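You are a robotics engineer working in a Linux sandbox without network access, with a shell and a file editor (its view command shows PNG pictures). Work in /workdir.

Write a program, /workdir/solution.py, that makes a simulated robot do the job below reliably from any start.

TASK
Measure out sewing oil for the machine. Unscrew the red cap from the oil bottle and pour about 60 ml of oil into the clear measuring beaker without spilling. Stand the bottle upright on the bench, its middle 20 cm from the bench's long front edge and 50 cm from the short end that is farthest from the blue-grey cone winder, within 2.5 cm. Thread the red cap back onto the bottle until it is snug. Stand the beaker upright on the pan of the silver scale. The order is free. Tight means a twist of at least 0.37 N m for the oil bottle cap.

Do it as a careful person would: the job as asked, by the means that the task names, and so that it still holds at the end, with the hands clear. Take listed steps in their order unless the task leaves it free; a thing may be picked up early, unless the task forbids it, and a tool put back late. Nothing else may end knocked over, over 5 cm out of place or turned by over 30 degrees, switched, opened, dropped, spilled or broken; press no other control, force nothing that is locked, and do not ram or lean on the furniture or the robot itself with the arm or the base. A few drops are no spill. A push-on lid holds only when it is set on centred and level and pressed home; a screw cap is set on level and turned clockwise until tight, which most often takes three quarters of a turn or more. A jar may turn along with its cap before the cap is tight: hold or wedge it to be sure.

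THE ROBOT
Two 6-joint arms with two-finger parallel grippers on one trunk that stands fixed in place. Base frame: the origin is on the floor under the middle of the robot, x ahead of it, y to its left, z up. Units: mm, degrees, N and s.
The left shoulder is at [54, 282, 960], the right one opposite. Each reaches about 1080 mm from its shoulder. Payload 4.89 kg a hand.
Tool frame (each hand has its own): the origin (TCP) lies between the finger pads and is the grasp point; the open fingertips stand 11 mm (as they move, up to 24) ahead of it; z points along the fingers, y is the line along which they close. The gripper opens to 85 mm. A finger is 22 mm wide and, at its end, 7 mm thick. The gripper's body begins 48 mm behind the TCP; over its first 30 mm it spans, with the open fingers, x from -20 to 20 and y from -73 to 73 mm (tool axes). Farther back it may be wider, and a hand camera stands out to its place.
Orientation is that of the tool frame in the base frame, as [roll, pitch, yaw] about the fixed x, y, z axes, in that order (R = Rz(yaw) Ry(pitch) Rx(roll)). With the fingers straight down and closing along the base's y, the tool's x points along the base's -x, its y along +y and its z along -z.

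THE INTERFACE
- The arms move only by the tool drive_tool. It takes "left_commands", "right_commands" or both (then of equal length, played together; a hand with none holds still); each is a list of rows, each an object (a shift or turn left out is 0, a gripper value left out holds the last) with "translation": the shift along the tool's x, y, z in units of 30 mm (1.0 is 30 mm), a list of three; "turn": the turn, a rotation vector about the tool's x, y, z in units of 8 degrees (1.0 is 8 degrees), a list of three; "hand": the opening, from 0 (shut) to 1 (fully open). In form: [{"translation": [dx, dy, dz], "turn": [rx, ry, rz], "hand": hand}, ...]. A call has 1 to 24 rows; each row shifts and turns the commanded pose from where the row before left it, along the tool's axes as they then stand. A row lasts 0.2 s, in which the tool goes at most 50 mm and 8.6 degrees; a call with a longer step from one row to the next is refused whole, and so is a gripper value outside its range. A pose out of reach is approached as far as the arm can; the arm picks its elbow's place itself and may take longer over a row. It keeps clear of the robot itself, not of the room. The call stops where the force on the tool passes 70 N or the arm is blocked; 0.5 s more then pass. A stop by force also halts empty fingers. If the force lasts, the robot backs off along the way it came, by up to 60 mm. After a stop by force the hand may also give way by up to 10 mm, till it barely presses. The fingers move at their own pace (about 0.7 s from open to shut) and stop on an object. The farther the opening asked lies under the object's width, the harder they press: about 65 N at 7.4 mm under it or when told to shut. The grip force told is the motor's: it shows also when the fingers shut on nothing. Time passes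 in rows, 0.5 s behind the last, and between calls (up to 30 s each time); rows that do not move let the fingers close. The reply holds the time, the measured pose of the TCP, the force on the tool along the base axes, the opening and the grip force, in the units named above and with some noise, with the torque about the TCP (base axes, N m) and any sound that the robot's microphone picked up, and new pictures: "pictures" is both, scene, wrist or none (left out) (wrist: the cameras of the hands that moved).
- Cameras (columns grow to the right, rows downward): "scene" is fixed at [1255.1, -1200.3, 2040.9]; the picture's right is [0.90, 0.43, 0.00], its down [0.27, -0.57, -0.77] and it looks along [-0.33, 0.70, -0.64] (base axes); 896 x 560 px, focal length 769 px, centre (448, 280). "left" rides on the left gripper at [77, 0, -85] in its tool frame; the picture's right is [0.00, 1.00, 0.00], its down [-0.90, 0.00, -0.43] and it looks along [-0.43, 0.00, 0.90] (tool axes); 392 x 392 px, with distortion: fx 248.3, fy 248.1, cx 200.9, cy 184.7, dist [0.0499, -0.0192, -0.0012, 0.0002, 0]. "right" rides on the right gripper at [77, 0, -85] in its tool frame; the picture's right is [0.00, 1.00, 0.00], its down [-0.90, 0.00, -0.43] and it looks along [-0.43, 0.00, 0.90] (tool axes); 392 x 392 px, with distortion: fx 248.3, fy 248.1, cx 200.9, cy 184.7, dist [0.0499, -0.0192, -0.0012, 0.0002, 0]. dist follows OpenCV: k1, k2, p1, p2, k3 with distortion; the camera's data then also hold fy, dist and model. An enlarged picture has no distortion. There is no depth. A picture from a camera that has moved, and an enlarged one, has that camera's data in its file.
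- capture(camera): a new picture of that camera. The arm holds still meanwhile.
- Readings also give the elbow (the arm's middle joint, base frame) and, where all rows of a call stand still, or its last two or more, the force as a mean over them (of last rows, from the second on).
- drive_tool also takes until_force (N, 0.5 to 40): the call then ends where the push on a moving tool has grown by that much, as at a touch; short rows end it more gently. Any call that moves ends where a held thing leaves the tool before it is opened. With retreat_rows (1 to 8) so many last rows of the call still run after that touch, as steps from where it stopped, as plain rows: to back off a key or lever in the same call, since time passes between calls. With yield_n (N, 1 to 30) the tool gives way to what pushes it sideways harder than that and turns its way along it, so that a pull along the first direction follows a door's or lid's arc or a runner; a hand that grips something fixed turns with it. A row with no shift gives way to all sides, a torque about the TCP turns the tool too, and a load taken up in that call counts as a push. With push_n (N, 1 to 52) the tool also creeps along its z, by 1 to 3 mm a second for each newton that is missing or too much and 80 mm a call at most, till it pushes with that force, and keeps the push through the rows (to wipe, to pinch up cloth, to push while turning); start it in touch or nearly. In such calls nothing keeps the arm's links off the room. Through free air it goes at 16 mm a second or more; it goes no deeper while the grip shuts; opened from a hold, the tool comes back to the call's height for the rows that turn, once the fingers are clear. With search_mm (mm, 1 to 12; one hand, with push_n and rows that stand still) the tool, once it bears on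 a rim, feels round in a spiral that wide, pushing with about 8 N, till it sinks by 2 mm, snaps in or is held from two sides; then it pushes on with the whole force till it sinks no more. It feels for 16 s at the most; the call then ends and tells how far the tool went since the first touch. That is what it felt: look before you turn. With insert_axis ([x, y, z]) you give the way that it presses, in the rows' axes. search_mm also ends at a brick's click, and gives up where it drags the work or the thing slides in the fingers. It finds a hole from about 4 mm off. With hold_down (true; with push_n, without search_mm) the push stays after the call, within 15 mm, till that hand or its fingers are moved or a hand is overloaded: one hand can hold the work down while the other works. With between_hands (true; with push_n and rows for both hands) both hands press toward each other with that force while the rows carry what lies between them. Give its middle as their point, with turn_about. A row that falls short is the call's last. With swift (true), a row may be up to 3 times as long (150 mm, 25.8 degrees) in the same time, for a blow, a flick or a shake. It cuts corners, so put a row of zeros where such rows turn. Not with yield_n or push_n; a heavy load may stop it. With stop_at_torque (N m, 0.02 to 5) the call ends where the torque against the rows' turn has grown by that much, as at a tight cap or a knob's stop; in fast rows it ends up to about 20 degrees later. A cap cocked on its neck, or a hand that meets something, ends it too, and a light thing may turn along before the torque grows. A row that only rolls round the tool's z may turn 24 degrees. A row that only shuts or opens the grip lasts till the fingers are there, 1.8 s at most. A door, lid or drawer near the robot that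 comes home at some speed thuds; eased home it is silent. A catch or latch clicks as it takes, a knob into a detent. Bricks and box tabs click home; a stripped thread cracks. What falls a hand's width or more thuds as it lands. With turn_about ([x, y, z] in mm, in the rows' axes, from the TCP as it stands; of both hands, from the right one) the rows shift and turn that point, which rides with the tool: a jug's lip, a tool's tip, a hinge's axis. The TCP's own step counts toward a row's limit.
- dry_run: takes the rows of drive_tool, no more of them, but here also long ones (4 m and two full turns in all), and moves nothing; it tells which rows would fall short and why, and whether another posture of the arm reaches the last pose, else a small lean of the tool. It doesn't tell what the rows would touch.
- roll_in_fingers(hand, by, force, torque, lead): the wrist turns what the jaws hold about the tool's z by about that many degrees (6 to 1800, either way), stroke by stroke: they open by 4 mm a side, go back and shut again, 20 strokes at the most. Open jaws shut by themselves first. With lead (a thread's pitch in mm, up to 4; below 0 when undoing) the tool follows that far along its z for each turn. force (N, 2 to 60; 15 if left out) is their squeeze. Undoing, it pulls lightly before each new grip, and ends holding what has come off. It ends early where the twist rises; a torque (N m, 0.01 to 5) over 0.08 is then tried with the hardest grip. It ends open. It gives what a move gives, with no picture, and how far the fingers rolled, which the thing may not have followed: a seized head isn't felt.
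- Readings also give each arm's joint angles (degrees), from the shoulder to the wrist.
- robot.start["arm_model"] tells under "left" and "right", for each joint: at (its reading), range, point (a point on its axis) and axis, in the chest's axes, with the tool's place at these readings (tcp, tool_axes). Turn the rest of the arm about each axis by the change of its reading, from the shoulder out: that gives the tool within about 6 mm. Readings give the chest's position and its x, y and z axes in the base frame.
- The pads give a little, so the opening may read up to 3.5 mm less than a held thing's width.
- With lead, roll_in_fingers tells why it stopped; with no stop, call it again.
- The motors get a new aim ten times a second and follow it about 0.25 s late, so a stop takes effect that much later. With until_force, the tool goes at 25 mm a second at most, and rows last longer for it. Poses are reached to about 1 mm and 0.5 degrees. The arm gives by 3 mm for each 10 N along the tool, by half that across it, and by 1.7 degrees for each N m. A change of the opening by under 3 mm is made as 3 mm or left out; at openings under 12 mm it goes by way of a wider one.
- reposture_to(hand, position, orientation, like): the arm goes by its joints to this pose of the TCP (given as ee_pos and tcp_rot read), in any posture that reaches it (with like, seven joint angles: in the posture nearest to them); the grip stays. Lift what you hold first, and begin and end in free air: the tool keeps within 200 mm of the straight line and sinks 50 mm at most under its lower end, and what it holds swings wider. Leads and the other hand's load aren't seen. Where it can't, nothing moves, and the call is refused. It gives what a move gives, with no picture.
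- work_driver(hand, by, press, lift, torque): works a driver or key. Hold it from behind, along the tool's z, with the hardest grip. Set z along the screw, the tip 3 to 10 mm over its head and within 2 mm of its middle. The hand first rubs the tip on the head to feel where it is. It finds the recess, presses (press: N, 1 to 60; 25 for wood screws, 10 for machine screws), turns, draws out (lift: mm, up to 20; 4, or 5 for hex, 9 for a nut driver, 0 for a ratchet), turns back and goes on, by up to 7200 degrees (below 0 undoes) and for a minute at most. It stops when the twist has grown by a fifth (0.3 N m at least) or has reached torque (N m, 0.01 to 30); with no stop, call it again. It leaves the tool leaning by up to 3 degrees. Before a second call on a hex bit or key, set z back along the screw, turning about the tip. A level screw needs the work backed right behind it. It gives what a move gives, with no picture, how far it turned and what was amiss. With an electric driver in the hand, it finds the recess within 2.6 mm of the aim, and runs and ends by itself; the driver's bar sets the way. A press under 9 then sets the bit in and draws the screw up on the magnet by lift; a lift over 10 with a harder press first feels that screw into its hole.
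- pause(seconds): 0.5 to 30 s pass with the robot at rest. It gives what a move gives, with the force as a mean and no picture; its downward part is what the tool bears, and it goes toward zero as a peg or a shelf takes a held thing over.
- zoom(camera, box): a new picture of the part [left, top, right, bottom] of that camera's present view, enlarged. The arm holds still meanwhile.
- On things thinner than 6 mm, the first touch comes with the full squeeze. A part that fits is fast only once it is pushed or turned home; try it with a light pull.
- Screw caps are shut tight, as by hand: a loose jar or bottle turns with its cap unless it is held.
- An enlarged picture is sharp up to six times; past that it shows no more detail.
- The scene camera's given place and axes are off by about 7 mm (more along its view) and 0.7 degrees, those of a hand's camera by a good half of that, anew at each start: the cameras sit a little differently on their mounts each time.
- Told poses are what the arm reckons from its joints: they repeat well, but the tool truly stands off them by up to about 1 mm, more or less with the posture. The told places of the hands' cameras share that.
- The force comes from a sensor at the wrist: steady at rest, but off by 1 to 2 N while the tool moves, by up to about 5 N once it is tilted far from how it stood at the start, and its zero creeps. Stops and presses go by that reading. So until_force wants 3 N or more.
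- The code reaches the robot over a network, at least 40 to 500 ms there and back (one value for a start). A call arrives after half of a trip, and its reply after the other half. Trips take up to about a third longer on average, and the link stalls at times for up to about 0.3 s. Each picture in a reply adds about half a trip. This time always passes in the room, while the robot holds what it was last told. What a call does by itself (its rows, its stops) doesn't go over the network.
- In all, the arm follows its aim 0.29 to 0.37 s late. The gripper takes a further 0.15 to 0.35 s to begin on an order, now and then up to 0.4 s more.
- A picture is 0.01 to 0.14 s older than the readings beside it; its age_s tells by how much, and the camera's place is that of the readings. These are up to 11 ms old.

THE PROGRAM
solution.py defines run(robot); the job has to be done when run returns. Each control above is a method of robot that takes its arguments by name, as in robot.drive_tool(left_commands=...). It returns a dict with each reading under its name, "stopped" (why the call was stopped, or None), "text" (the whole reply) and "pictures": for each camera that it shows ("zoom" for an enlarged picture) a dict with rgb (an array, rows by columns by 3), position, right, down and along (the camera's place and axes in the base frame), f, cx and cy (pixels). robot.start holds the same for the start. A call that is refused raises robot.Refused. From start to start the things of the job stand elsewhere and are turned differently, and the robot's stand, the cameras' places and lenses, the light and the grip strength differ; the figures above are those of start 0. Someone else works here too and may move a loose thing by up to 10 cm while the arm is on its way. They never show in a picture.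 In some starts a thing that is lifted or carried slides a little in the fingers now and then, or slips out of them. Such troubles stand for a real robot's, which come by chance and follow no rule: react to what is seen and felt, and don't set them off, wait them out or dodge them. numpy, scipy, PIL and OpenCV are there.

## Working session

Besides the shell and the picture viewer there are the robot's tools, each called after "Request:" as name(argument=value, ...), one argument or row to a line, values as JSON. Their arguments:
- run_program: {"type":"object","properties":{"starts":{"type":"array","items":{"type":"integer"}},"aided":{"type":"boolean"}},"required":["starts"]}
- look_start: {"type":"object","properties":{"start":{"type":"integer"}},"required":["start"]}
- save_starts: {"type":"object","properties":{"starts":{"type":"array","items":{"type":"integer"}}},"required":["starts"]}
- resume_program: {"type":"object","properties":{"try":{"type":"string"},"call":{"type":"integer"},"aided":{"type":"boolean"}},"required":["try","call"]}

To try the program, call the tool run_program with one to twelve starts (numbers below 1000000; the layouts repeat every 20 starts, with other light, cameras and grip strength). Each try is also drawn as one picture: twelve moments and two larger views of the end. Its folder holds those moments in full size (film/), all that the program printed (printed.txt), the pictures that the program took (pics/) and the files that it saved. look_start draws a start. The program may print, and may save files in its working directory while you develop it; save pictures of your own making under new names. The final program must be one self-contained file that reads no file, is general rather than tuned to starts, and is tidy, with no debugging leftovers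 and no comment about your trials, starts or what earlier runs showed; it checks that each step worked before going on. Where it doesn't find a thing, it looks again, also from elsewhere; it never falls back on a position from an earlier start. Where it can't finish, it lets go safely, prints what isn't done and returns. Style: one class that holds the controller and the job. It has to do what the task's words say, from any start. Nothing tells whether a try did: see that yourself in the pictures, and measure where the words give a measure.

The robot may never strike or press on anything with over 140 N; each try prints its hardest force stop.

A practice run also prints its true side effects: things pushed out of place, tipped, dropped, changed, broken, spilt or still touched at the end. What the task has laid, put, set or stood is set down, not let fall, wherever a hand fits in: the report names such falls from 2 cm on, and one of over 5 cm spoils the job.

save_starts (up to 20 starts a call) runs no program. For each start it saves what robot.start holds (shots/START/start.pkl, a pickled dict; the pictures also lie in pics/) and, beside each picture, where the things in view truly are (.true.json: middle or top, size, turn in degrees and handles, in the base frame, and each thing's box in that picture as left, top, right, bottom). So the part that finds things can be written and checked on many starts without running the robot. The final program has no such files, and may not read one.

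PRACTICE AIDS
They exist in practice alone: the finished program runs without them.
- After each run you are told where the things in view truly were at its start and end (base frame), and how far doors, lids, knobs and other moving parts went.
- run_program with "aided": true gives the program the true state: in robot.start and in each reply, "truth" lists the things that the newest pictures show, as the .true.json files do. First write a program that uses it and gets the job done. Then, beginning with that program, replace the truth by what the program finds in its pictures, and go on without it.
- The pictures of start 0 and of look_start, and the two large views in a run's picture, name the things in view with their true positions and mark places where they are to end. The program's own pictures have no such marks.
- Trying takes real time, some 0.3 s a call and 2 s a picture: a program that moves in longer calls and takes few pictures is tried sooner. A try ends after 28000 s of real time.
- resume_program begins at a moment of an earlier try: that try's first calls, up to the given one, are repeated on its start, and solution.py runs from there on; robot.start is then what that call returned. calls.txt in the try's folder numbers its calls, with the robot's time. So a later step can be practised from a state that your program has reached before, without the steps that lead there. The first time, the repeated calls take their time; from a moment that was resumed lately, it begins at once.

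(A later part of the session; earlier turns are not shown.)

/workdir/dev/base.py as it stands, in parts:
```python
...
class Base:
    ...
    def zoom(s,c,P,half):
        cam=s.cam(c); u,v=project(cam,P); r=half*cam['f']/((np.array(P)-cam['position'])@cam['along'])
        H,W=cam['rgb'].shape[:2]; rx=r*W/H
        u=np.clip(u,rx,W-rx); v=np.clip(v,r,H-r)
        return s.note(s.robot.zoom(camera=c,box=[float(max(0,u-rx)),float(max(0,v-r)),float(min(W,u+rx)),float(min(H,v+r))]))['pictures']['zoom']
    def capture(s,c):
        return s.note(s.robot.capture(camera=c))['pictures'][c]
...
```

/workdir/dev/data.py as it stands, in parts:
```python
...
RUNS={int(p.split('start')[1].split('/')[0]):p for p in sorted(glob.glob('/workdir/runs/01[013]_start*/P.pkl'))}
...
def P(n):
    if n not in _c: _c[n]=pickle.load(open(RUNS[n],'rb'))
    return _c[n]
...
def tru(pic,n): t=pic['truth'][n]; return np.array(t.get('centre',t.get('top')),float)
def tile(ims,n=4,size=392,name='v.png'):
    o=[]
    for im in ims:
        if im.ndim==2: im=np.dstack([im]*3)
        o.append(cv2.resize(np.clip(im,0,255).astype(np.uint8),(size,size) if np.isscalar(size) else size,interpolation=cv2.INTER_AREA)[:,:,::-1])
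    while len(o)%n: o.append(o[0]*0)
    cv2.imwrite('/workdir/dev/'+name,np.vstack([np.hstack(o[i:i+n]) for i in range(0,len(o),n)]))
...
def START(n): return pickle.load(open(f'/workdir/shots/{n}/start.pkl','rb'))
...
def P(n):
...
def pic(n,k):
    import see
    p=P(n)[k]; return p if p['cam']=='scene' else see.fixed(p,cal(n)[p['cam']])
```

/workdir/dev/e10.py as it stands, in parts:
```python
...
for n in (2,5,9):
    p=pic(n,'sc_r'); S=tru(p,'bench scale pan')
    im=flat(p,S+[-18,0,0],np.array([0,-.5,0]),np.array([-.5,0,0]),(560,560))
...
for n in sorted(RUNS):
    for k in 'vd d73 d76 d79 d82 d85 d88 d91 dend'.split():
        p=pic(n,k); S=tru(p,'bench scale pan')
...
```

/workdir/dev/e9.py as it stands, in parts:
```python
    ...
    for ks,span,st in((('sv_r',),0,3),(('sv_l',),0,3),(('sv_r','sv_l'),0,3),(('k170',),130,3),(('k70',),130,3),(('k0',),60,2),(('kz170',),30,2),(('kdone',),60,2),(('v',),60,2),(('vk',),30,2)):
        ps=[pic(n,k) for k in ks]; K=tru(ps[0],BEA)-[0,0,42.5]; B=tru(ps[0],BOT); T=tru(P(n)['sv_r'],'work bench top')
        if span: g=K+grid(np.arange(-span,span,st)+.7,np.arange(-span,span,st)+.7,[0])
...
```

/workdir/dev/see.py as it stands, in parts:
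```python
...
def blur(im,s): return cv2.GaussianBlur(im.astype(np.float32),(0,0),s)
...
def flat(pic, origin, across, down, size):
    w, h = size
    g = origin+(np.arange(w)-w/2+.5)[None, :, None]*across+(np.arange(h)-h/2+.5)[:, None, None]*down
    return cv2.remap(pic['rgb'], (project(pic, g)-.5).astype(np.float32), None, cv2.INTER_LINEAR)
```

View /workdir/dev/v.png

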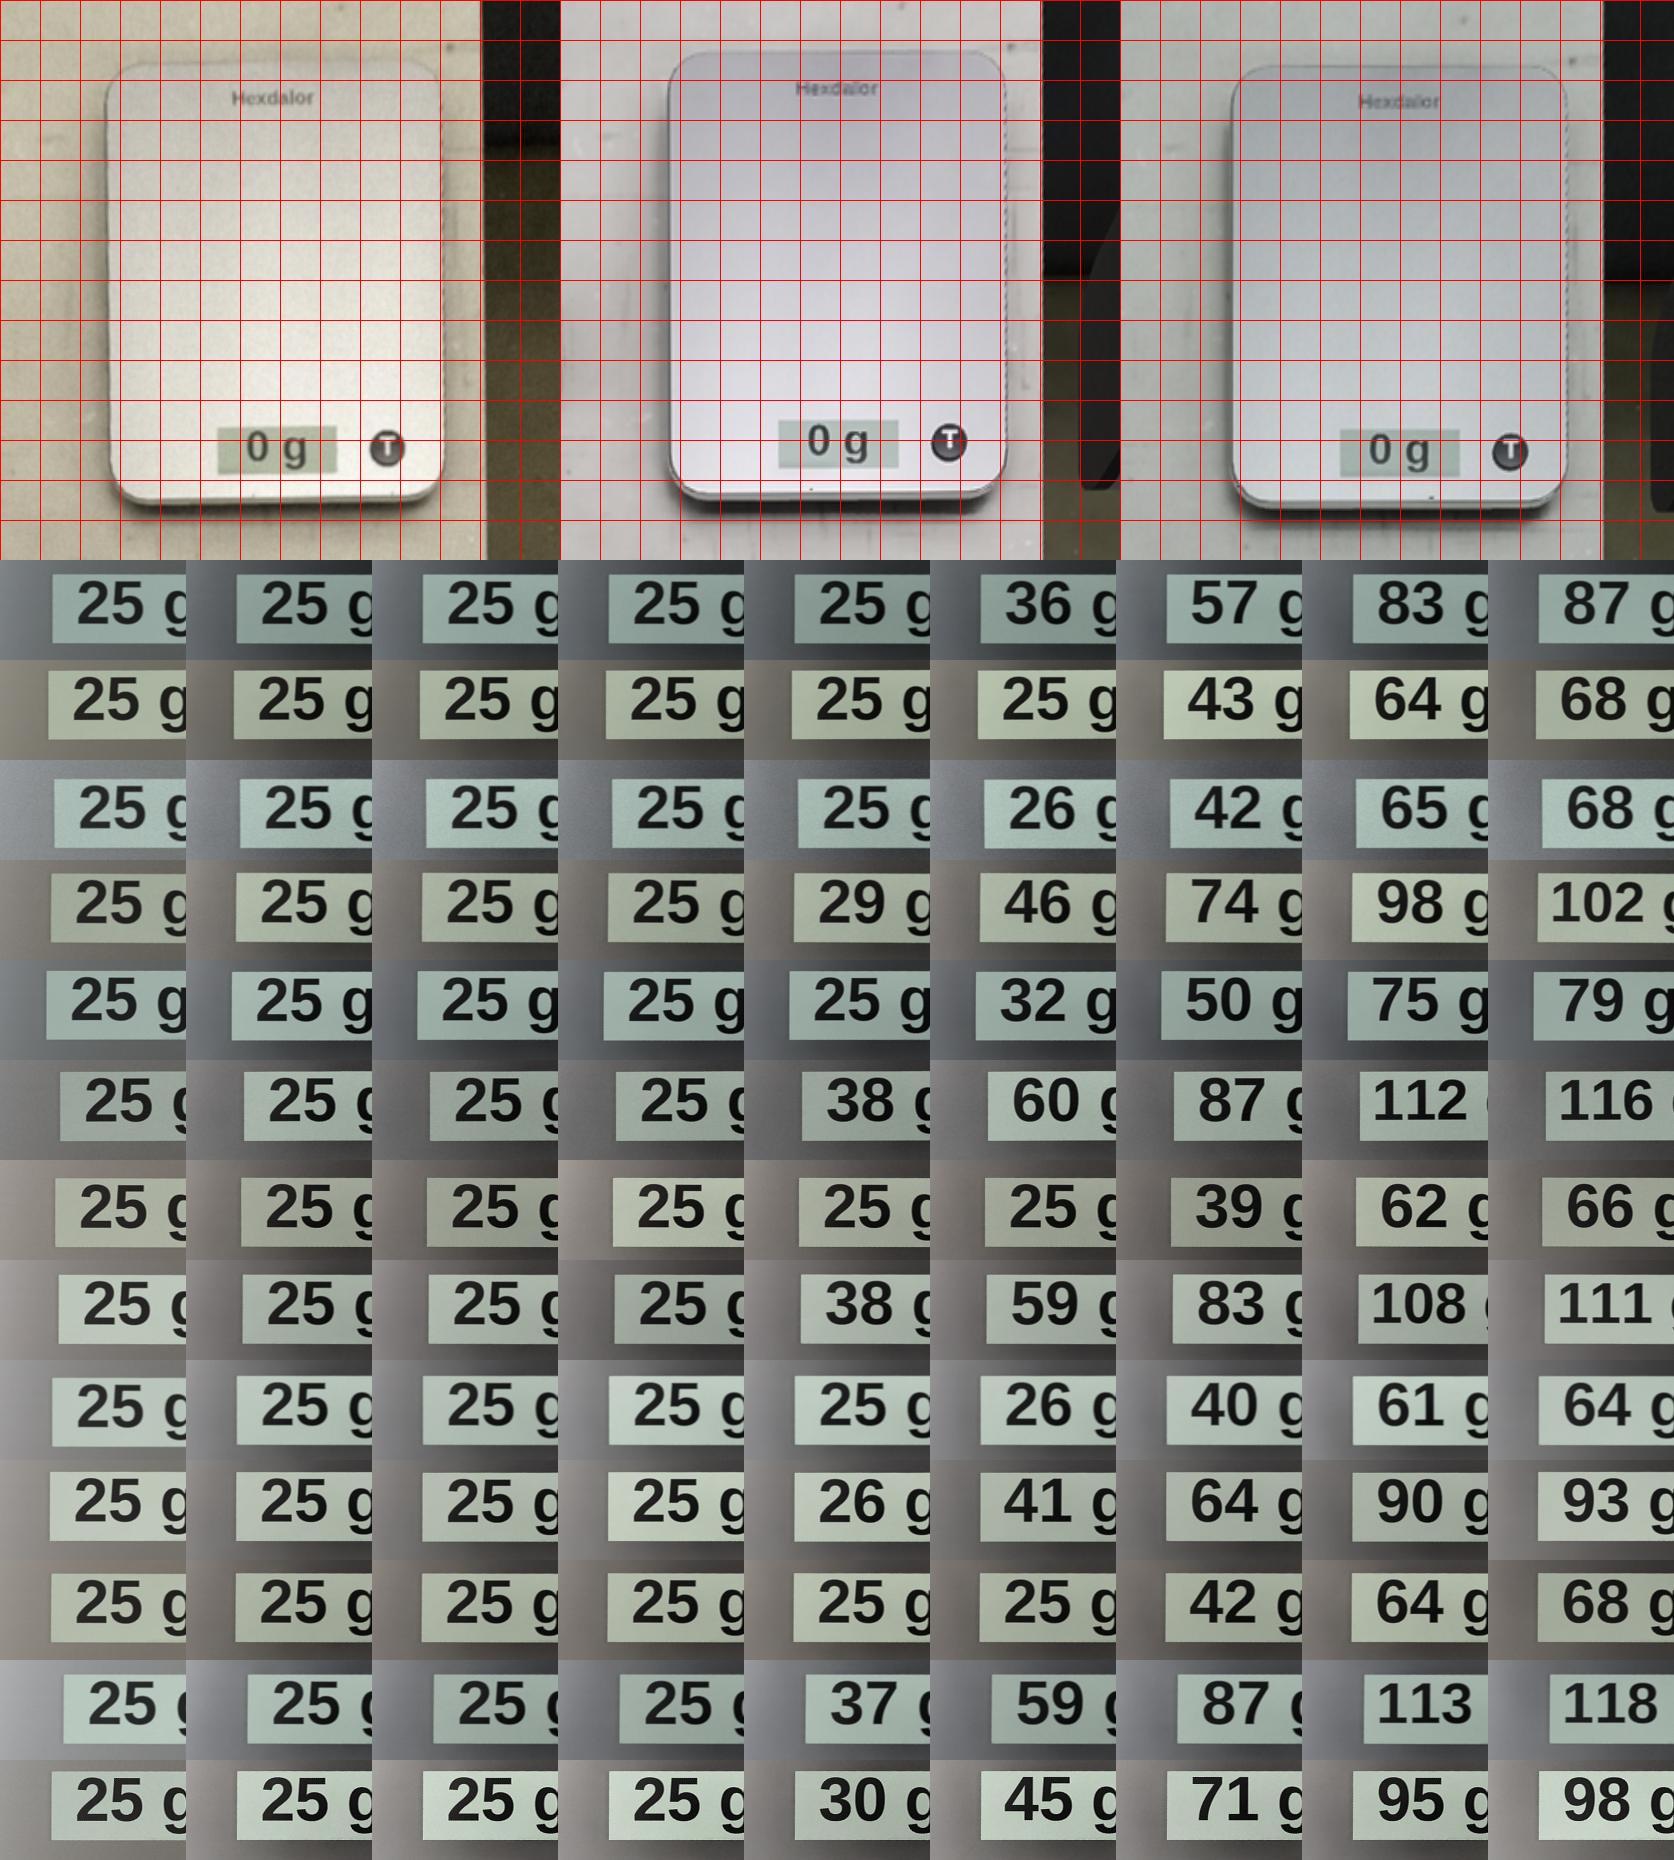

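```bash
cd /workdir/dev && cat > e11.py <<'E'
from data import *; from see import *
V={1:'25 25 25 25 25 36 57 83 87',2:'25 25 25 25 25 25 43 64 68',3:'25 25 25 25 25 26 42 65 68',4:'25 25 25 25 29 46 74 98 102',5:'25 25 25 25 25 32 50 75 79',6:'25 25 25 25 38 60 87 112 116',7:'25 25 25 25 25 25 39 62 66',8:'25 25 25 25 38 59 83 108 111',9:'25 25 25 25 25 26 40 61 64',10:'25 25 25 25 26 41 64 90 93',11:'25 25 25 25 25 25 42 64 68',12:'25 25 25 25 37 59 87 113 118',13:'25 25 25 25 30 45 71 95 98'}
def glyphs(p,D):
    g=flat(p,D,np.array([0,-.35,0]),np.array([-.35,0,0]),(220,110)).mean(2)
    ink,paper=np.percentile(g[30:80,50:170],[5,80])
    n,lab_,st,_=cv2.connectedComponentsWithStats((g<(ink+paper)/2).astype(np.uint8),connectivity=4)
    o=[]
    for i in np.argsort(st[:,0]):
        x,y,w,h,a=st[i]
        if i and 36<h<54 and 15<w<42 and x>0 and x+w<220: o.append(cv2.resize((lab_[y:y+h,x:x+w]==i).astype(np.float32),(6,9),interpolation=cv2.INTER_AREA))
    return o
T={}
for n in sorted(RUNS):
    for k,v in zip('vd d73 d76 d79 d82 d85 d88 d91 dend'.split(),V[n].split()):
        p=pic(n,k); o=glyphs(p,tru(p,'bench scale pan')+[-103,0,0])
        if len(o) not in(len(v),len(v)+1): print('bad',n,k,len(o)); continue
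        for c,g in zip(v+'g',o): T.setdefault(c,[]).append(g)
M={c:np.round(np.mean(T[c],0)*9).astype(int) for c in sorted(T)}
for c in M:
    d=np.array([[np.abs(g-M[e]/9).mean() for e in M] for g in T[c]]); i=list(M).index(c)
    print(f'    "{c}": "'+' '.join(''.join(map(str,r)) for r in M[c])+'",',len(T[c]),d[:,i].max().round(3),np.delete(d,i,1).min().round(3))
ims=[]
for n in sorted(RUNS)[:8]:
    p=pic(n,'wind'); rgb=p['rgb'].astype(np.float32); T0=tru(P(n)['sv_r'],'work bench top')
    white=np.median(flat(p,T0+[-100,150,0],np.array([4.,0,0]),np.array([0,4.,0]),(40,40)).reshape(-1,3),0)
    r,g,b=np.moveaxis(blur(rgb,1)/white,-1,0)
    m=(b>1.12*r)&(b<1.7*r)&(g>.88*b)&(g>1.08*r)&(b>.35)
    m=cv2.morphologyEx(m.astype(np.uint8),cv2.MORPH_OPEN,np.ones((3,3)))
    ims+=[p['rgb'],m*255]
tile(ims,8,220)
E
python e11.py
```

```text
    "0": "069960 494494 770077 960068 960069 860068 780087 495594 059850", 7 0.057 0.143
    "1": "049800 788800 407800 007800 007800 007800 007800 338933 999998", 16 0.048 0.318
    "2": "169961 594496 440087 000296 002881 039710 297100 794343 999999", 72 0.06 0.216
    "3": "169961 694496 330087 002494 008961 001287 540069 794497 169972", 12 0.045 0.149
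    "4": "001880 005980 018580 065480 281480 740491 999999 222592 000480", 12 0.046 0.382
    "5": "499994 592221 680000 697971 685596 000079 330079 794596 169960", 70 0.07 0.163
    "6": "048971 395495 680010 864650 996696 870079 780069 495496 058961", 19 0.058 0.149
    "7": "999999 344488 000293 000860 004920 008700 039400 059200 069100", 9 0.059 0.297
    "8": "169971 693396 780087 394493 178871 780087 960069 782387 179971", 14 0.056 0.148
    "9": "169950 694594 970087 970079 695599 168578 110087 694593 179940", 10 0.049 0.148
    "g": "179657 692299 960069 960069 880079 497789 034268 472286 179971", 117 0.074 0.154
```

View /workdir/dev/v.png

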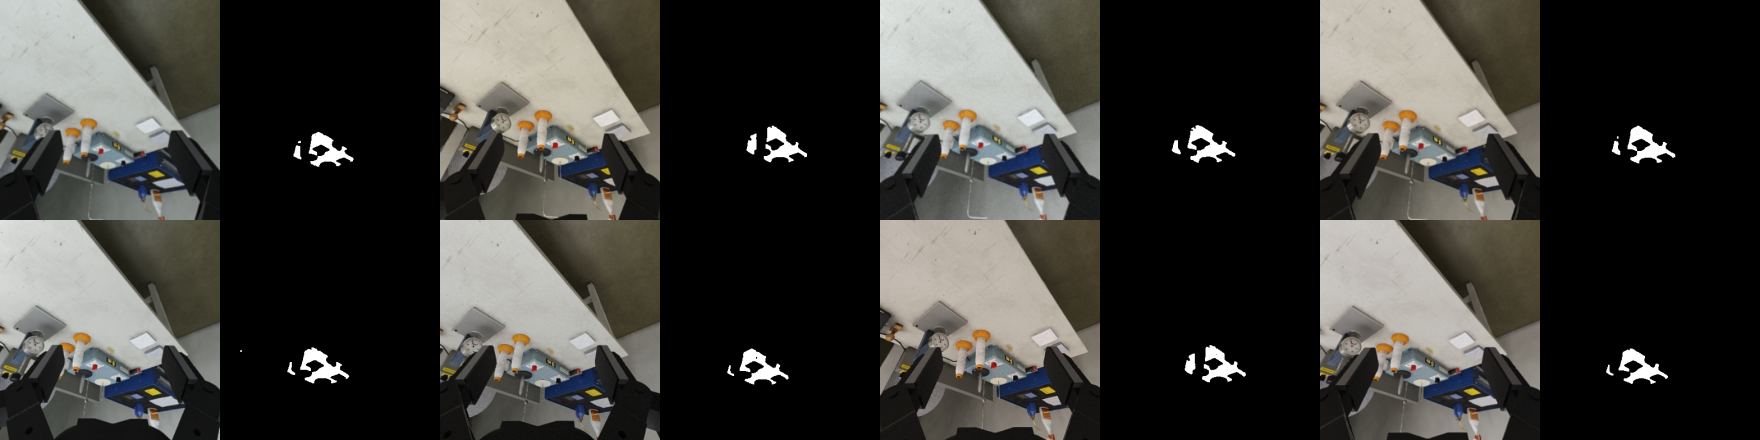

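```bash
cd /workdir/dev && python -c "
from data import *
st=START(3); print({k:(v if k!='pictures' else list(v)) for k,v in st.items() if k not in('text','truth')})
for n in range(20):
    s=START(n); print(n,s['left_ee_pos'],s['right_ee_pos'],s['chest position'],s['left_finger_gap'],end=' ;')
"; grep -h -E "plan|route|seated|tighten|touch" /workdir/runs/013_start{3,5,12}/log.txt | cut -c1-200
```

```text
{'stopped': None, 'time_s': 0.0, 'left_ee_pos': [503.6, 245.8, 1214.5], 'left_tcp_rot': [180.0, 0.0, -180.0], 'left_force': [0.0, 0.0, 0.0], 'left_torque': [0.0, 0.0, 0.0], 'left_finger_gap': 85.0, 'left_gripper_force': 0.1, 'left_joint angles': [5.1, -3.8, 0.0, 83.1, 79.4, 90.0, 5.1], 'left_elbow': [31.1, 415.9, 1384.0], 'right_ee_pos': [456.7, -127.5, 1204.5], 'right_tcp_rot': [-180.0, 0.1, -179.8], 'right_force': [0.0, 0.0, 0.0], 'right_torque': [0.0, 0.0, 0.0], 'right_finger_gap': 85.0, 'right_gripper_force': 0.1, 'right_joint angles': [20.7, -1.7, 0.0, 82.7, 81.0, 90.0, 20.5], 'right_elbow': [44.8, -417.9, 1384.9], 'chest position': [-0.1, -0.1, 959.9], 'chest axes': [[1.0, 0.0, 0.0], [0.0, 1.0, 0.0], [0.0, 0.0, 1.0]], 'pictures': ['scene', 'right', 'left'], 'arm_model': {'left': {'at': [5.1, -3.79, 0.0, 83.13, 79.36, 89.98, 5.08], 'range': [[-170.0, 170.0], [-95.0, 112.0], [0.0, 0.0], [2.0, 164.0], [-66.0, 273.0], [-170.0, 170.0], [-175.0, 175.0]], 'point': [[60.0, 420.0, 0.0], [47.7, 282.5, 0.0], [47.7, 282.5, 0.0], [31.4, 415.5, 424.1], [415.2, 381.3, 496.5], [403.9, 254.8, 496.5], [503.5, 245.9, 396.6]], 'axis': [[0.0, 0.0, -1.0], [0.0889, 0.996, 0.0], [0.0, 0.0, 0.0], [0.0889, 0.996, 0.0], [-0.0889, -0.996, 0.0], [0.996, -0.0889, 0.0003], [-0.0003, 0.0003, 1.0]], 'slides': [False, False, False, False, False, False, False], 'tcp': [503.5, 245.8, 254.5], 'tool_axes':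 [[-1.0, 0.0003, -0.0003], [0.0003, 1.0, -0.0003], [0.0003, -0.0003, -1.0]]}, 'right': {'at': [20.65, -1.75, 0.0, 82.7, 81.01, 90.01, 20.5], 'range': [[-170.0, 170.0], [-95.0, 112.0], [0.0, 0.0], [2.0, 164.0], [-66.0, 273.0], [-170.0, 170.0], [-175.0, 175.0]], 'point': [[60.0, -420.0, 0.0], [11.3, -290.9, 0.0], [11.3, -290.9, 0.0], [45.4, -418.0, 424.8], [407.7, -281.5, 486.5], [362.9, -162.6, 486.5], [456.6, -127.4, 386.6]], 'axis': [[0.0, 0.0, 1.0], [-0.3527, 0.9357, 0.0], [0.0, 0.0, 0.0], [-0.3527, 0.9357, 0.0], [0.3527, -0.9357, 0.0], [-0.9357, -0.3527, -0.0011], [0.0011, 0.0002, -1.0]], 'slides': [False, False, False, False, False, False, False], 'tcp': [456.7, -127.3, 244.5], 'tool_axes': [[-1.0, -0.0027, -0.0011], [-0.0027, 1.0, 0.0002], [0.0011, 0.0002, -1.0]]}}}
0 [493.8, 266.2, 1220.9] [530.9, -178.7, 1142.5] [-0.2, 0.0, 960.0] 85.1 ;1 [537.7, 278.8, 1205.8] [618.8, -223.3, 1125.7] [-0.0, -0.2, 959.9] 85.1 ;2 [623.6, 303.7, 1143.4] [457.8, -122.7, 1202.5] [-0.2, 0.1, 960.0] 85.3 ;3 [503.6, 245.8, 1214.5] [456.7, -127.5, 1204.5] [-0.1, -0.1, 959.9] 85.0 ;4 [522.0, 204.6, 1158.7] [443.2, -169.4, 1215.1] [-0.1, 0.1, 960.1] 85.1 ;5 [606.4, 367.2, 1165.5] [622.9, -284.8, 1129.3] [0.0, -0.1, 959.9] 85.1 ;6 [521.8, 204.2, 1129.7] [520.7, -207.6, 1126.7] [-0.1, 0.1, 960.0] 85.2 ;7 [527.6, 342.9, 1184.4] [469.3, -68.2, 1142.3] [-0.0, -0.0, 960.1] 85.0 ;8 [522.1, 203.1, 1163.5] [453.8, -139.8, 1224.3] [0.1, -0.1, 960.0] 85.2 ;9 [440.9, 176.2, 1223.4] [534.1, -169.8, 1173.5] [-0.2, 0.1, 960.0] 85.1 ;10 [530.7, 180.9, 1137.0] [511.3, -229.3, 1126.9] [-0.2, 0.1, 960.0] 85.2 ;11 [590.7, 381.4, 1142.4] [460.5, -113.9, 1168.0] [0.1, -0.1, 959.9] 85.1 ;12 [521.1, 206.3, 1121.7] [574.8, -294.4, 1164.9] [-0.1, -0.0, 960.0] 85.3 ;13 [521.0, 207.1, 1123.1] [567.8, -219.8, 1146.8] [-0.1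, -0.2, 960.0] 85.2 ;14 [500.0, 252.9, 1220.0] [544.3, -136.4, 1159.5] [-0.0, 0.0, 959.9] 85.3 ;15 [502.3, 248.7, 1194.8] [444.4, -165.2, 1211.8] [-0.1, -0.1, 960.2] 85.2 ;16 [570.9, 218.5, 1151.7] [449.2, -152.3, 1219.0] [0.0, 0.1, 960.1] 85.2 ;17 [503.9, 246.2, 1154.7] [522.7, -203.0, 1183.1] [-0.1, 0.0, 960.1] 85.3 ;18 [573.4, 323.6, 1180.5] [565.7, -235.9, 1129.1] [-0.0, 0.0, 959.9] 85.1 ;19 [502.6, 374.2, 1126.2] [539.4, -152.5, 1136.7] [0.1, 0.2, 960.0] 85.3 ;plan (45.0, np.float64(71.50912015649511), 0, 60)
route (np.float64(21.482271429541797), np.float64(52.79524819101158), array([ 817. , -101.5,  897. ]), np.float64(32.21219756287109))
touch [ 0.  0. 12.]
seated -91.6 [-0.08, 0.16, -0.31] [ 1.7  0.6 18.4]
tighten [0.15, 0.32, 0.37, 0.41, 0.48, 0.54, 0.6]
plan (45.0, np.float64(59.051802242066856), 0, 60)
route (np.float64(24.752743574018893), np.float64(67.23048153990928), array([ 952. , -106.5,  897. ]), np.float64(24.628120929409793))
touch [ 0.  0. 12.]
seated -92.9 [-0.03, -0.12, -0.33] [-0.7 -0.7 18.4]
tighten [0.11, 0.33, 0.38, 0.44, 0.49, 0.54, 0.59]
plan (45.0, np.float64(273.59257931243405), 0, 60)
route (np.float64(20.238422258671502), np.float64(159.98256425793454), array([ 766., -225.,  897.]), np.float64(21.108054919242697))
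touch [ 0. -1. 12.]
seated -92.5 [-0.11, -0.14, -0.33] [-1.1 -1.4 18.2]
tighten [0.05, 0.35, 0.41, 0.44, 0.51, 0.56]
```

Create /workdir/dev/job.py:
```python
"""Measure out 60 ml of sewing oil.

The right hand stands the beaker on the scale, then holds the bottle and pours.
The left hand works the cap and watches the scale's display during the pour.
Things are found by fitting their outlines to the hand cameras' pictures.
Units: mm, degrees, N, N m, g and s. The place of a bottle or beaker is the middle of its foot.
"""
import itertools
from collections import Counter

import cv2
import numpy as np
from scipy.optimize import minimize
from scipy.spatial.transform import Rotation

HANDS = ("right", "left")
UP = np.array([0.0, 0.0, 1.0])

# The job.
OIL_GRAMS = 60 * 0.89
FROM_FRONT, FROM_END = 200, 500
SNUG_TORQUE = 0.55

# The things. A shape is an upright frustum: radius and height at its foot, then at its top.
BENCH_HEIGHT = 800
SCALE_SIZE = np.array([218.0, 168.0, 18.0])
PAN, DISPLAY, BUTTON = (18, 0, 0), (-85, 0, 0), (-85, -55, 0)  # from the middle of the scale's top
BEAKER = (29, 0, 34, 85)
COLLAR = (14.45, 139.3, 14.45, 140.7)
CAP = (14.7, 145.1, 14.6, 160.2)  # where it sits when screwed home
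CAP_MIDDLE, NECK_TOP, NECK_RADIUS, BOTTLE_RADIUS = 153, 158, 12, 28
THREAD_PITCH = 3

# The grips: the TCP's height over the thing's foot, and the openings at which it is held.
BEAKER_GRIP, BOTTLE_GRIP, CAP_GRIP = 62, 86, CAP_MIDDLE + 18
BEAKER_GAP, BOTTLE_GAP, CAP_GAP = (64.5, 74), (46, 60), (25, 34)
OPEN, BEAKER_SQUEEZE, CAP_CLEAR = 85, 63, 50

# The hand as balls (x, y, z, radius) in the tool frame: fingers, knuckles, body, camera.
HAND_BALLS = np.array(
    [(0, side * 47, z, 13) for side in (-1, 1) for z in (3, -17)]
    + [(0, side * 55, z, 21) for side in (-1, 1) for z in (-42, -70)]
    + [(0, 0, z, 43) for z in (-95, -130, -165, -200, -240)]
    + [(75, 0, -98, 23), (50, 0, -115, 12), (-47, 0, -98, 30)], float)
CAMERA_MOUNT = np.array([77.0, 0.0, -85.0])
# Edges of an open finger's pad that its own camera sees against the background.
PAD_EDGES = [[(10.7, 49.5, 1), (10.7, 49.5, 7)], [(9.7, 48.5, 9.64), (9.7, 43.5, 9.64)],
             [(6.7, 42.5, 11), (-6.7, 42.5, 11)], [(-10.7, 42.5, 7), (-10.7, 42.5, -15)]]
# Joint angles from which the right arm's two postures are solved.
POSTURES = {"steep": [20, 40, 0, 80, 150, 90, 0], "level": [20, 50, 0, 70, 30, -85, 0]}
# Where the right hand hovers for a search: from the front edge, from the right end, height.
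STATIONS = [(210, 220, 400), (60, 250, 400), (330, 260, 340), (200, 120, 330), (140, 330, 330)]

# The pour: tilt, the lip's distance from the beaker's axis and its height over the rim.
POUR_PATH = np.array([(0, 75, 92), (15, 60, 80), (30, 42, 60), (45, 25, 42),
                      (55, 12, 32), (70, 10, 24), (90, 10, 19), (102, 10, 19)], float)
POUR_HEADING, DRY_TILT = 25, 70

# The display's characters as 9 rows of 6 ink levels.
GLYPHS = {
    "0": "069960 494494 770077 960068 960069 860068 780087 495594 059850",
    "1": "049800 788800 407800 007800 007800 007800 007800 338933 999998",
    "2": "169961 594496 440087 000296 002881 039710 297100 794343 999999",
    "3": "169961 694496 330087 002494 008961 001287 540069 794497 169972",
    "4": "001880 005980 018580 065480 281480 740491 999999 222592 000480",
    "5": "499994 592221 680000 697971 685596 000079 330079 794596 169960",
    "6": "048971 395495 680010 864650 996696 870079 780069 495496 058961",
    "7": "999999 344488 000293 000860 004920 008700 039400 059200 069100",
    "8": "169971 693396 780087 394493 178871 780087 960069 782387 179971",
    "9": "169950 694594 970087 970079 695599 168578 110087 694593 179940",
    "g": "179657 692299 960069 960069 880079 497789 034268 472286 179971",
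}


# ---------------------------------------------------------------- geometry

def turn(axis, angle):
    return Rotation.from_rotvec(np.radians(angle) * np.asarray(axis, float)).as_matrix()


def aim(heading, pitch, roll=0):
    """Tool axes with the fingers toward heading and pitched down; roll 180 puts the camera on top."""
    return turn(UP, heading) @ turn([0, 1, 0], pitch + 90) @ turn(UP, roll)


def bearing(vector):
    return np.degrees(np.arctan2(vector[1], vector[0]))


def apart(a, b):
    """Horizontal distance."""
    return np.linalg.norm((np.asarray(a) - b)[..., :2], axis=-1)


def grid(*axes):
    return np.array(list(itertools.product(*axes)), float)


def around(place, span, step):
    return place + grid(*[np.arange(-(half // step), half // step + 1) * step for half in span])


def placed(points, poses):
    """Copies of points (..., 3), one for each pose (x, y, z, yaw)."""
    axes = Rotation.from_rotvec(np.radians(poses[:, 3:]) * UP).as_matrix()
    return np.einsum("nij,lkj->nlki", axes, points) + poses[:, None, None, :3]


def outline(eye, places, shape, count=16):
    """Lines of a shape at each place, as seen from eye: its silhouette (four lines, anticlockwise),
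    then the two arcs that lie inside the silhouette."""
    r0, z0, r1, z1 = shape
    to_eye = eye - places
    facing, height = np.arctan2(to_eye[:, 1:2], to_eye[:, :1]), to_eye[:, 2:]
    radius = r0 + (r1 - r0) * (height - z0) / (z1 - z0)
    half = np.arccos(np.clip(radius / (np.hypot(to_eye[:, :1], to_eye[:, 1:2]) + 1e-6), -1, 1))
    t = np.linspace(0, 1, count + 1)

    def arc(r, z, start, sweep):
        angle = facing + start + t * sweep
        return places[:, None] + np.stack([r * np.cos(angle), r * np.sin(angle), z + 0 * angle], -1)

    def side(a, b):
        return a[:, -1:] + (b[:, :1] - a[:, -1:]) * t[:, None]

    foot = arc(r0, z0, -half, 2 * half - 2 * np.pi * (height < z0))
    top = arc(r1, z1, half, 2 * np.pi * (height > z1) - 2 * half)
    return np.stack([foot, side(foot, top), top, side(top, foot),
                     arc(r0, z0, half, 2 * np.pi - 2 * half), arc(r1, z1, -half, 2 * half)], 1)


def clearance(balls, posts):
    """Least gap between balls (x, y, z, radius) and upright posts (x, y, radius, top)."""
    posts = np.array(posts, float)
    beside = np.maximum(apart(balls[:, None], posts) - posts[:, 2], 0)
    above = np.maximum(balls[:, None, 2] - posts[:, 3], 0)
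    return (np.hypot(beside, above) - balls[:, None, 3]).min()


def hand_balls(position, axes):
    return np.c_[HAND_BALLS[:, :3] @ axes.T + position, HAND_BALLS[:, 3]]


# ---------------------------------------------------------------- pictures

def project(picture, points):
    offset = np.asarray(points, float) - picture["position"]
    depth = np.maximum(offset @ picture["along"], 1)
    u, v = offset @ picture["right"] / depth, offset @ picture["down"] / depth
    if "dist" in picture:
        k1, k2, p1, p2, k3 = picture["dist"]
        r2 = np.minimum(u * u + v * v, 2)
        gain = 1 + r2 * (k1 + r2 * (k2 + r2 * k3)) + 2 * (p1 * v + p2 * u)
        u, v = u * gain + p2 * r2, v * gain + p1 * r2
    return np.stack([picture["cx"] + picture["f"] * u, picture["cy"] + picture.get("fy", picture["f"]) * v], -1)


def pixels_per_mm(picture, point):
    return picture["f"] / max((point - picture["position"]) @ picture["along"], 60)


def blur(image, sigma):
    return cv2.GaussianBlur(image.astype(np.float32), (0, 0), sigma)


def sample(image, pixels):
    """The image at pixels (rows, columns, 2); NaN outside it."""
    pixels = np.clip(pixels - 0.5, -9, 9999).astype(np.float32)
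    return cv2.remap(image, pixels, None, cv2.INTER_LINEAR, borderValue=(np.nan,) * 3)


def top_view(picture, middle, yaw, size, mm):
    """The level patch round middle as seen from above by one who faces yaw."""
    columns, rows = ((np.arange(n) - (n - 1) / 2) * mm for n in size)
    ahead, left, _ = turn(UP, yaw).T
    points = middle - columns[None, :, None] * left - rows[:, None, None] * ahead
    return np.nan_to_num(sample(picture["rgb"].astype(np.float32), project(picture, points)))


def segments(picture, lines):
    """Middles and directions, in pixels, of the pieces of lines (trials, lines, points, 3)."""
    pixels = project(picture, lines)
    middles, directions = (pixels[:, :, 1:] + pixels[:, :, :-1]) / 2, np.diff(pixels, axis=2)
    return middles.reshape(len(lines), -1, 2), directions.reshape(len(lines), -1, 2)


def steps_across(picture, image, width):
    """A function of anticlockwise lines: by how much image is higher inside than outside."""
    image = blur(image, width / 2)

    def steps(lines):
        middles, directions = segments(picture, lines)
        inward = width * directions[..., ::-1] * [1, -1] / (np.linalg.norm(directions, axis=-1)[..., None] + 1e-9)
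        return np.nan_to_num(sample(image, middles + inward) - sample(image, middles - inward))
    return steps


def edges_along(picture, sigma):
    """A function of lines: how well (-1 to 1) edges of any sign and strength run along them."""
    gy, gx = np.gradient(blur(np.log(picture["rgb"].mean(2) + 20), sigma))
    energy = blur(gx * gx + gy * gy, sigma)
    energy += 2 * np.percentile(energy, 30) + 1e-7
    field = blur(np.dstack([gx * gx - gy * gy, 2 * gx * gy]), sigma) / energy[..., None]

    def match(lines):
        middles, directions = segments(picture, lines)
        du, dv = np.moveaxis(directions, -1, 0)
        length = np.hypot(du, dv) + 1e-9
        cos2, sin2 = np.moveaxis(np.nan_to_num(sample(field, middles)), -1, 0)
        return ((cos2 * (dv * dv - du * du) - 2 * sin2 * du * dv) / length).sum(1) / length.sum(1)
    return match


def rate_all(score, trials):
    return np.concatenate([score(part) for part in np.array_split(trials, len(trials) // 3000 + 1)])


def best_fit(score, trials, step):
    """The best of the trials, refined along the axes that have a step, and its score."""
    start = trials[rate_all(score, trials).argmax()]
    basis = np.diag(step)[np.asarray(step) > 0]
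    simplex = np.vstack([np.zeros(len(basis)), np.eye(len(basis))])
    result = minimize(lambda x: -score((start + x @ basis)[None])[0], simplex[0], method="Nelder-Mead",
                      options={"initial_simplex": simplex, "xatol": 0.02, "fatol": 1e-3})
    return start + result.x @ basis, -result.fun


def fit_red(picture, shapes, trials, free=(1, 1, 0)):
    """The place of the bottle's foot at which its red shapes fit the picture best, and the score."""
    r, g, b = np.moveaxis(picture["rgb"].astype(np.float32), -1, 0)
    redness = np.clip((r - g - np.maximum(g - b, 0)) / 120, 0, 1)
    weights = np.repeat([0.35, 0.15, 0.35, 0.15], 16) / 16 / len(shapes)

    def scorer(mm, near):
        steps = steps_across(picture, redness, max(1.2, mm * pixels_per_mm(picture, near + CAP_MIDDLE * UP)))
        return lambda places: sum(steps(outline(picture["position"], places, shape)[:, :4]) @ weights
                                  for shape in shapes)

    place, _ = best_fit(scorer(2, trials.mean(0)), trials, 2.0 * np.array(free))
    place, score = best_fit(scorer(1, place), place[None], 1.0 * np.array(free))
    return best_fit(scorer(0.35, place), place[None], 0.4 * np.array(free))[0], score


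def beaker_scorer(picture, near):
    match = edges_along(picture, max(0.8, pixels_per_mm(picture, near)))
    return lambda places: match(outline(picture["position"], places, BEAKER, 12))


def fit_beaker(picture, trials):
    return best_fit(beaker_scorer(picture, trials.mean(0)), trials, [1.5, 1.5, 0])


def fit_scale(picture, trials):
    """The scale's top (x, y, z, yaw) from its sides, its display and its button, and the score."""
    def box(middle, half, corner):
        ends = np.array([[(sign * half[0], corner - half[1], 0), (sign * half[0], half[1] - corner, 0)]
                         for sign in (-1, 1)]
                        + [[(corner - half[0], sign * half[1], 0), (half[0] - corner, sign * half[1], 0)]
                           for sign in (-1, 1)])
        return np.linspace(ends[:, 0], ends[:, 1], 9, axis=1) + middle

    angle = np.linspace(0, 2 * np.pi, 9)
    button = BUTTON + 9.3 * np.stack([np.cos(angle), np.sin(angle), 0 * angle], -1)
    sides, marks = box(0, SCALE_SIZE / 2, 20), np.vstack([box(DISPLAY, (12, 30), 1), [button]])
    match = edges_along(picture, max(0.9, 1.2 * pixels_per_mm(picture, trials.mean(0)[:3])))
    return best_fit(lambda poses: (match(placed(sides, poses)) + match(placed(marks, poses))) / 2,
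                    trials, [2, 2, 0, 1])


def fit_corner(picture, trials, side):
    """The bench's right (side 1) or left (side -1) front corner (x, y, z, yaw), and the score."""
    edges = np.array([np.linspace((0, side * 300, 0), (0, 0, 0), 13), np.linspace((0, 0, 0), (260, 0, 0), 13)])
    brightness = np.log(picture["rgb"].mean(2) + 20)

    def scorer(width):
        steps = steps_across(picture, brightness, width)
        return lambda poses: np.tanh(side * steps(placed(edges, poses)) / 0.25).mean(1)

    pose, score = best_fit(scorer(5), trials, [5, 5, 0, 2])
    return best_fit(scorer(1.5), pose[None], [2, 2, 0, 0.5])[0], score


def fit_mount(pictures):
    """How far a hand's camera sits off its nominal place, from the open fingers in its pictures."""
    edges = np.array([np.linspace(*ends, 9) for ends in PAD_EDGES])
    edges = np.concatenate([edges, (edges * [1, -1, 1])[:, ::-1]])

    def scorer(width):
        views = [(steps_across(picture, np.sqrt(picture["rgb"].mean(2)), width), *picture["tool"])
                 for picture in pictures]
        return lambda shifts: np.mean([np.tanh(-steps((edges - shifts[:, None, None]) @ axes.T + tcp) / 5).mean(1)
                                       for steps, tcp, axes in views], 0)

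    shift, _ = best_fit(scorer(2.5), around(np.zeros(3), (15, 15, 15), 1.5), [1, 1, 1])
    return best_fit(scorer(1), shift[None], [0.5, 0.5, 0.5])


def largest_blue_grey(picture, white):
    """The middle, at a winder's height, of the largest blue-grey patch, or None."""
    r, g, b = np.moveaxis(blur(picture["rgb"], 1) / white, -1, 0)
    mask = (b > 1.12 * r) & (b < 1.7 * r) & (g > 0.88 * b) & (g > 1.08 * r) & (b > 0.35)
    mask = cv2.morphologyEx(mask.astype(np.uint8), cv2.MORPH_OPEN, np.ones((3, 3)))
    count, _, stats, middles = cv2.connectedComponentsWithStats(mask)
    if count < 2 or stats[1:, cv2.CC_STAT_AREA].max() < 400:
        return None
    u, v = (middles[1 + stats[1:, cv2.CC_STAT_AREA].argmax()] - (picture["cx"], picture["cy"])) / picture["f"]
    ray = picture["along"] + u * picture["right"] + v * picture["down"]
    if ray[2] > -0.15:
        return None
    return picture["position"] + ray * (BENCH_HEIGHT + 80 - picture["position"][2]) / ray[2]


def read_display(picture, middle, yaw):
    """The grams that the display shows, or None."""
    grey = top_view(picture, middle, yaw, (230, 110), 0.35).mean(2)
    ink, paper = np.percentile(grey[30:80, 55:175], [5, 80])
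    _, labels, stats, _ = cv2.connectedComponentsWithStats((grey < (ink + paper) / 2).astype(np.uint8), connectivity=4)
    shapes = np.array([[int(level) / 9 for level in rows.replace(" ", "")] for rows in GLYPHS.values()])
    text = ""
    for label in np.argsort(stats[:, 0]):
        x, y, width, height, _ = stats[label]
        if label and 36 < height < 54 and 15 < width < 75 and 0 < x < grey.shape[1] - width:
            glyph = (labels[y:y + height, x:x + width] == label).astype(np.float32)
            misfit = np.abs(shapes - cv2.resize(glyph, (6, 9), interpolation=cv2.INTER_AREA).ravel()).mean(1)
            text += list(GLYPHS)[misfit.argmin()] if misfit.min() < 0.13 else "?"
    return int(text[:-1]) if text[:-1].isdigit() and text[-1] == "g" else None


class OilJob:
    """Controls both arms and does the job. A step that goes wrong raises RuntimeError."""

    TRIES = 4

    def __init__(self, robot):
        self.robot = robot
        self.readings = start = robot.start
        self.arms = start["arm_model"]
        self.chest = np.array(start["chest position"]), np.array(start["chest axes"]).T
        self.lenses = {hand: start["pictures"][hand] for hand in HANDS}
        self.start_axes = {hand: self.pose(hand)[1] for hand in HANDS}
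        self.mounts = {hand: CAMERA_MOUNT for hand in HANDS}
        self.posture = "steep"
        self.failures = Counter()

        self.corner = self.scale = self.goal = None
        self.bottle = self.beaker = None  # where they were last seen; None if they have to be searched for
        self.hold = None  # the held bottle's foot in the right tool frame
        self.standing = True  # the bottle rests on the bench
        self.on_pan = False
        self.capped = self.snug = True
        self.snug_height = None  # of the cap over the collar, as it was found
        self.empty = None  # the reading with the empty beaker
        self.oil = 0

    # ------------------------------------------------------------ the arms

    def pose(self, hand):
        axes = Rotation.from_euler("xyz", self.readings[hand + "_tcp_rot"], degrees=True).as_matrix()
        return np.array(self.readings[hand + "_ee_pos"], float), axes

    def holds(self, hand, gap):
        return gap[0] < self.readings[hand + "_finger_gap"] < gap[1] and self.readings[hand + "_gripper_force"] > 8

    def right_arm(self, angles):
        """The right tool's position and axes, and the joints' points and axes, at these angles."""
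        arm = self.arms["right"]
        shift, rotation = self.chest
        points, axes = [], []
        for axis, point, zero, angle in zip(np.array(arm["axis"]), np.array(arm["point"]), arm["at"], angles):
            points.append(rotation @ point + shift)
            axes.append(rotation @ axis)
            rotation = rotation @ turn(axis, angle - zero)
            shift = points[-1] - rotation @ point
        return rotation @ arm["tcp"] + shift, rotation @ np.array(arm["tool_axes"]).T, np.array(points), np.array(axes)

    def solve(self, position, axes, posture):
        """The right arm's angles for a pose, or None if it lies too near a limit or a singularity."""
        angles = np.array(POSTURES[posture], float)
        for _ in range(60):
            tcp, tool, points, joints = self.right_arm(angles)
            error = np.r_[position - tcp, 200 * Rotation.from_matrix(axes @ tool.T).as_rotvec()]
            if np.linalg.norm(error) < 0.5:
                low, high = np.array(self.arms["right"]["range"]).T
                free = ((angles > low + 5) & (angles < high - 5) | (low == high)).all()
                return angles if free and angles[3] > 15 and abs(np.sin(np.radians(angles[5]))) > 0.3 else None
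            jacobian = np.vstack([np.cross(joints, tcp - points).T, 200 * joints.T])
            change = jacobian.T @ np.linalg.solve(jacobian @ jacobian.T + 25 * np.eye(6), error)
            angles += np.degrees(change * min(1, 0.4 / np.abs(change).max()))
        return None

    def heading_to(self, place):
        """The direction in which the right arm reaches for a place."""
        return bearing(place - self.chest[0] - self.chest[1] @ self.arms["right"]["point"][0])

    def drive(self, hand, rows, **guards):
        """Plays rows. Tells whether a guard ended them; any other stop is an error."""
        for first in range(0, len(rows), 24):
            self.readings = self.robot.drive_tool(**{hand + "_commands": rows[first:first + 24]}, **guards)
            if self.readings["stopped"]:
                if not guards:
                    raise RuntimeError(f"the {hand} arm was stopped: {self.readings['stopped']}")
                return True
        return False

    def follow(self, hand, way, speed=240, spin=40, opening=None, **guards):
        """Goes through the poses of way in straight lines, at speed (mm/s) and spin (degrees/s) at most."""
        position, axes = self.pose(hand)
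        rows = []
        for target, target_axes in way:
            rotation = Rotation.from_matrix(axes.T @ target_axes).as_rotvec()
            seconds = max(np.linalg.norm(target - position) / speed, np.degrees(np.linalg.norm(rotation)) / spin)
            count = max(1, int(np.ceil(seconds / 0.2)))
            for i in range(count):
                row_axes = axes @ Rotation.from_rotvec(rotation * i / count).as_matrix()
                rows.append({"translation": ((target - position) @ row_axes / count / 30).tolist(),
                             "turn": (np.degrees(rotation) / count / 8).tolist()})
            position, axes = target, target_axes
        if opening is not None:
            rows[0]["hand"] = opening / OPEN
        stopped = self.drive(hand, rows, **guards)
        if not guards and np.linalg.norm(self.pose(hand)[0] - position) > 12:
            raise RuntimeError(f"the {hand} hand fell short of its aim")
        return stopped

    def move(self, hand, position, axes=None, **options):
        return self.follow(hand, [(position, self.pose(hand)[1] if axes is None else axes)], **options)

    def shift(self, hand, offset, **options):
        return self.move(hand, self.pose(hand)[0] + offset, **options)

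    def rise(self, hand, height):
        lacking = BENCH_HEIGHT + height - self.pose(hand)[0][2]
        if lacking > 5:
            self.shift(hand, lacking * UP, speed=150)

    def grip(self, hand, opening):
        self.drive(hand, [{"hand": opening / OPEN}])

    def pause(self, seconds):
        self.readings = self.robot.pause(seconds=seconds)

    def roll_left(self, angle, step=20, pitch=0, **guards):
        """Rolls the left wrist to a joint angle, along a thread of that pitch. Lower angles tighten."""
        sweep = self.readings["left_joint angles"][-1] - angle
        count = max(1, int(np.ceil(abs(sweep) / step)))
        row = {"turn": [0, 0, sweep / count / 8], "translation": [0, 0, pitch * sweep / count / 360 / 30]}
        return self.drive("left", [row] * count, **guards)

    def go_high(self, posture, position, axes):
        """Takes the empty right hand through free air to a pose, changing the arm's posture if need be."""
        self.rise("right", 280)
        if posture == self.posture:
            self.move("right", position, axes, opening=OPEN)
            return
        angles = self.solve(position, axes, posture)
        if angles is None:
            raise RuntimeError("the right arm has no posture for its next pose")
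        self.park_left()
        orientation = Rotation.from_matrix(axes).as_euler("xyz", degrees=True)
        self.readings = self.robot.reposture_to(hand="right", position=position.tolist(),
                                                orientation=orientation.tolist(), like=angles.tolist())
        self.posture = posture
        if self.readings["stopped"]:
            raise RuntimeError(f"the right arm was stopped: {self.readings['stopped']}")

    def raise_left(self):
        """Lifts the left hand clear and unwinds its wrist."""
        self.rise("left", 270)
        if abs(self.readings["left_joint angles"][-1]) > 100:
            self.roll_left(0)

    def park_left(self):
        self.raise_left()
        place = self.spot(60, 760, 380)
        if apart(self.pose("left")[0], place) > 20:
            self.move("left", place, aim(0, 90))

    def back_off(self, distance=130):
        """Opens the right hand and draws it back along its fingers."""
        self.grip("right", OPEN)
        self.shift("right", -distance * self.pose("right")[1][:, 2], speed=120)

    def touch_down(self, hand, height, force):
        """Lowers what the hand holds until it rests, which is expected with the TCP at that height."""
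        above = self.pose(hand)[0][2] - height
        if above > 20:
            self.shift(hand, (12 - above) * UP, speed=60)
        self.shift(hand, (height - 16 - self.pose(hand)[0][2]) * UP, speed=20, until_force=force)

    # ------------------------------------------------------------ the bench

    def spot(self, from_front, from_right, height=0):
        return self.corner[:3] + turn(UP, self.corner[3]) @ [from_front, from_right, height]

    def on_scale(self, offset):
        return self.scale[:3] + turn(UP, self.scale[3]) @ offset

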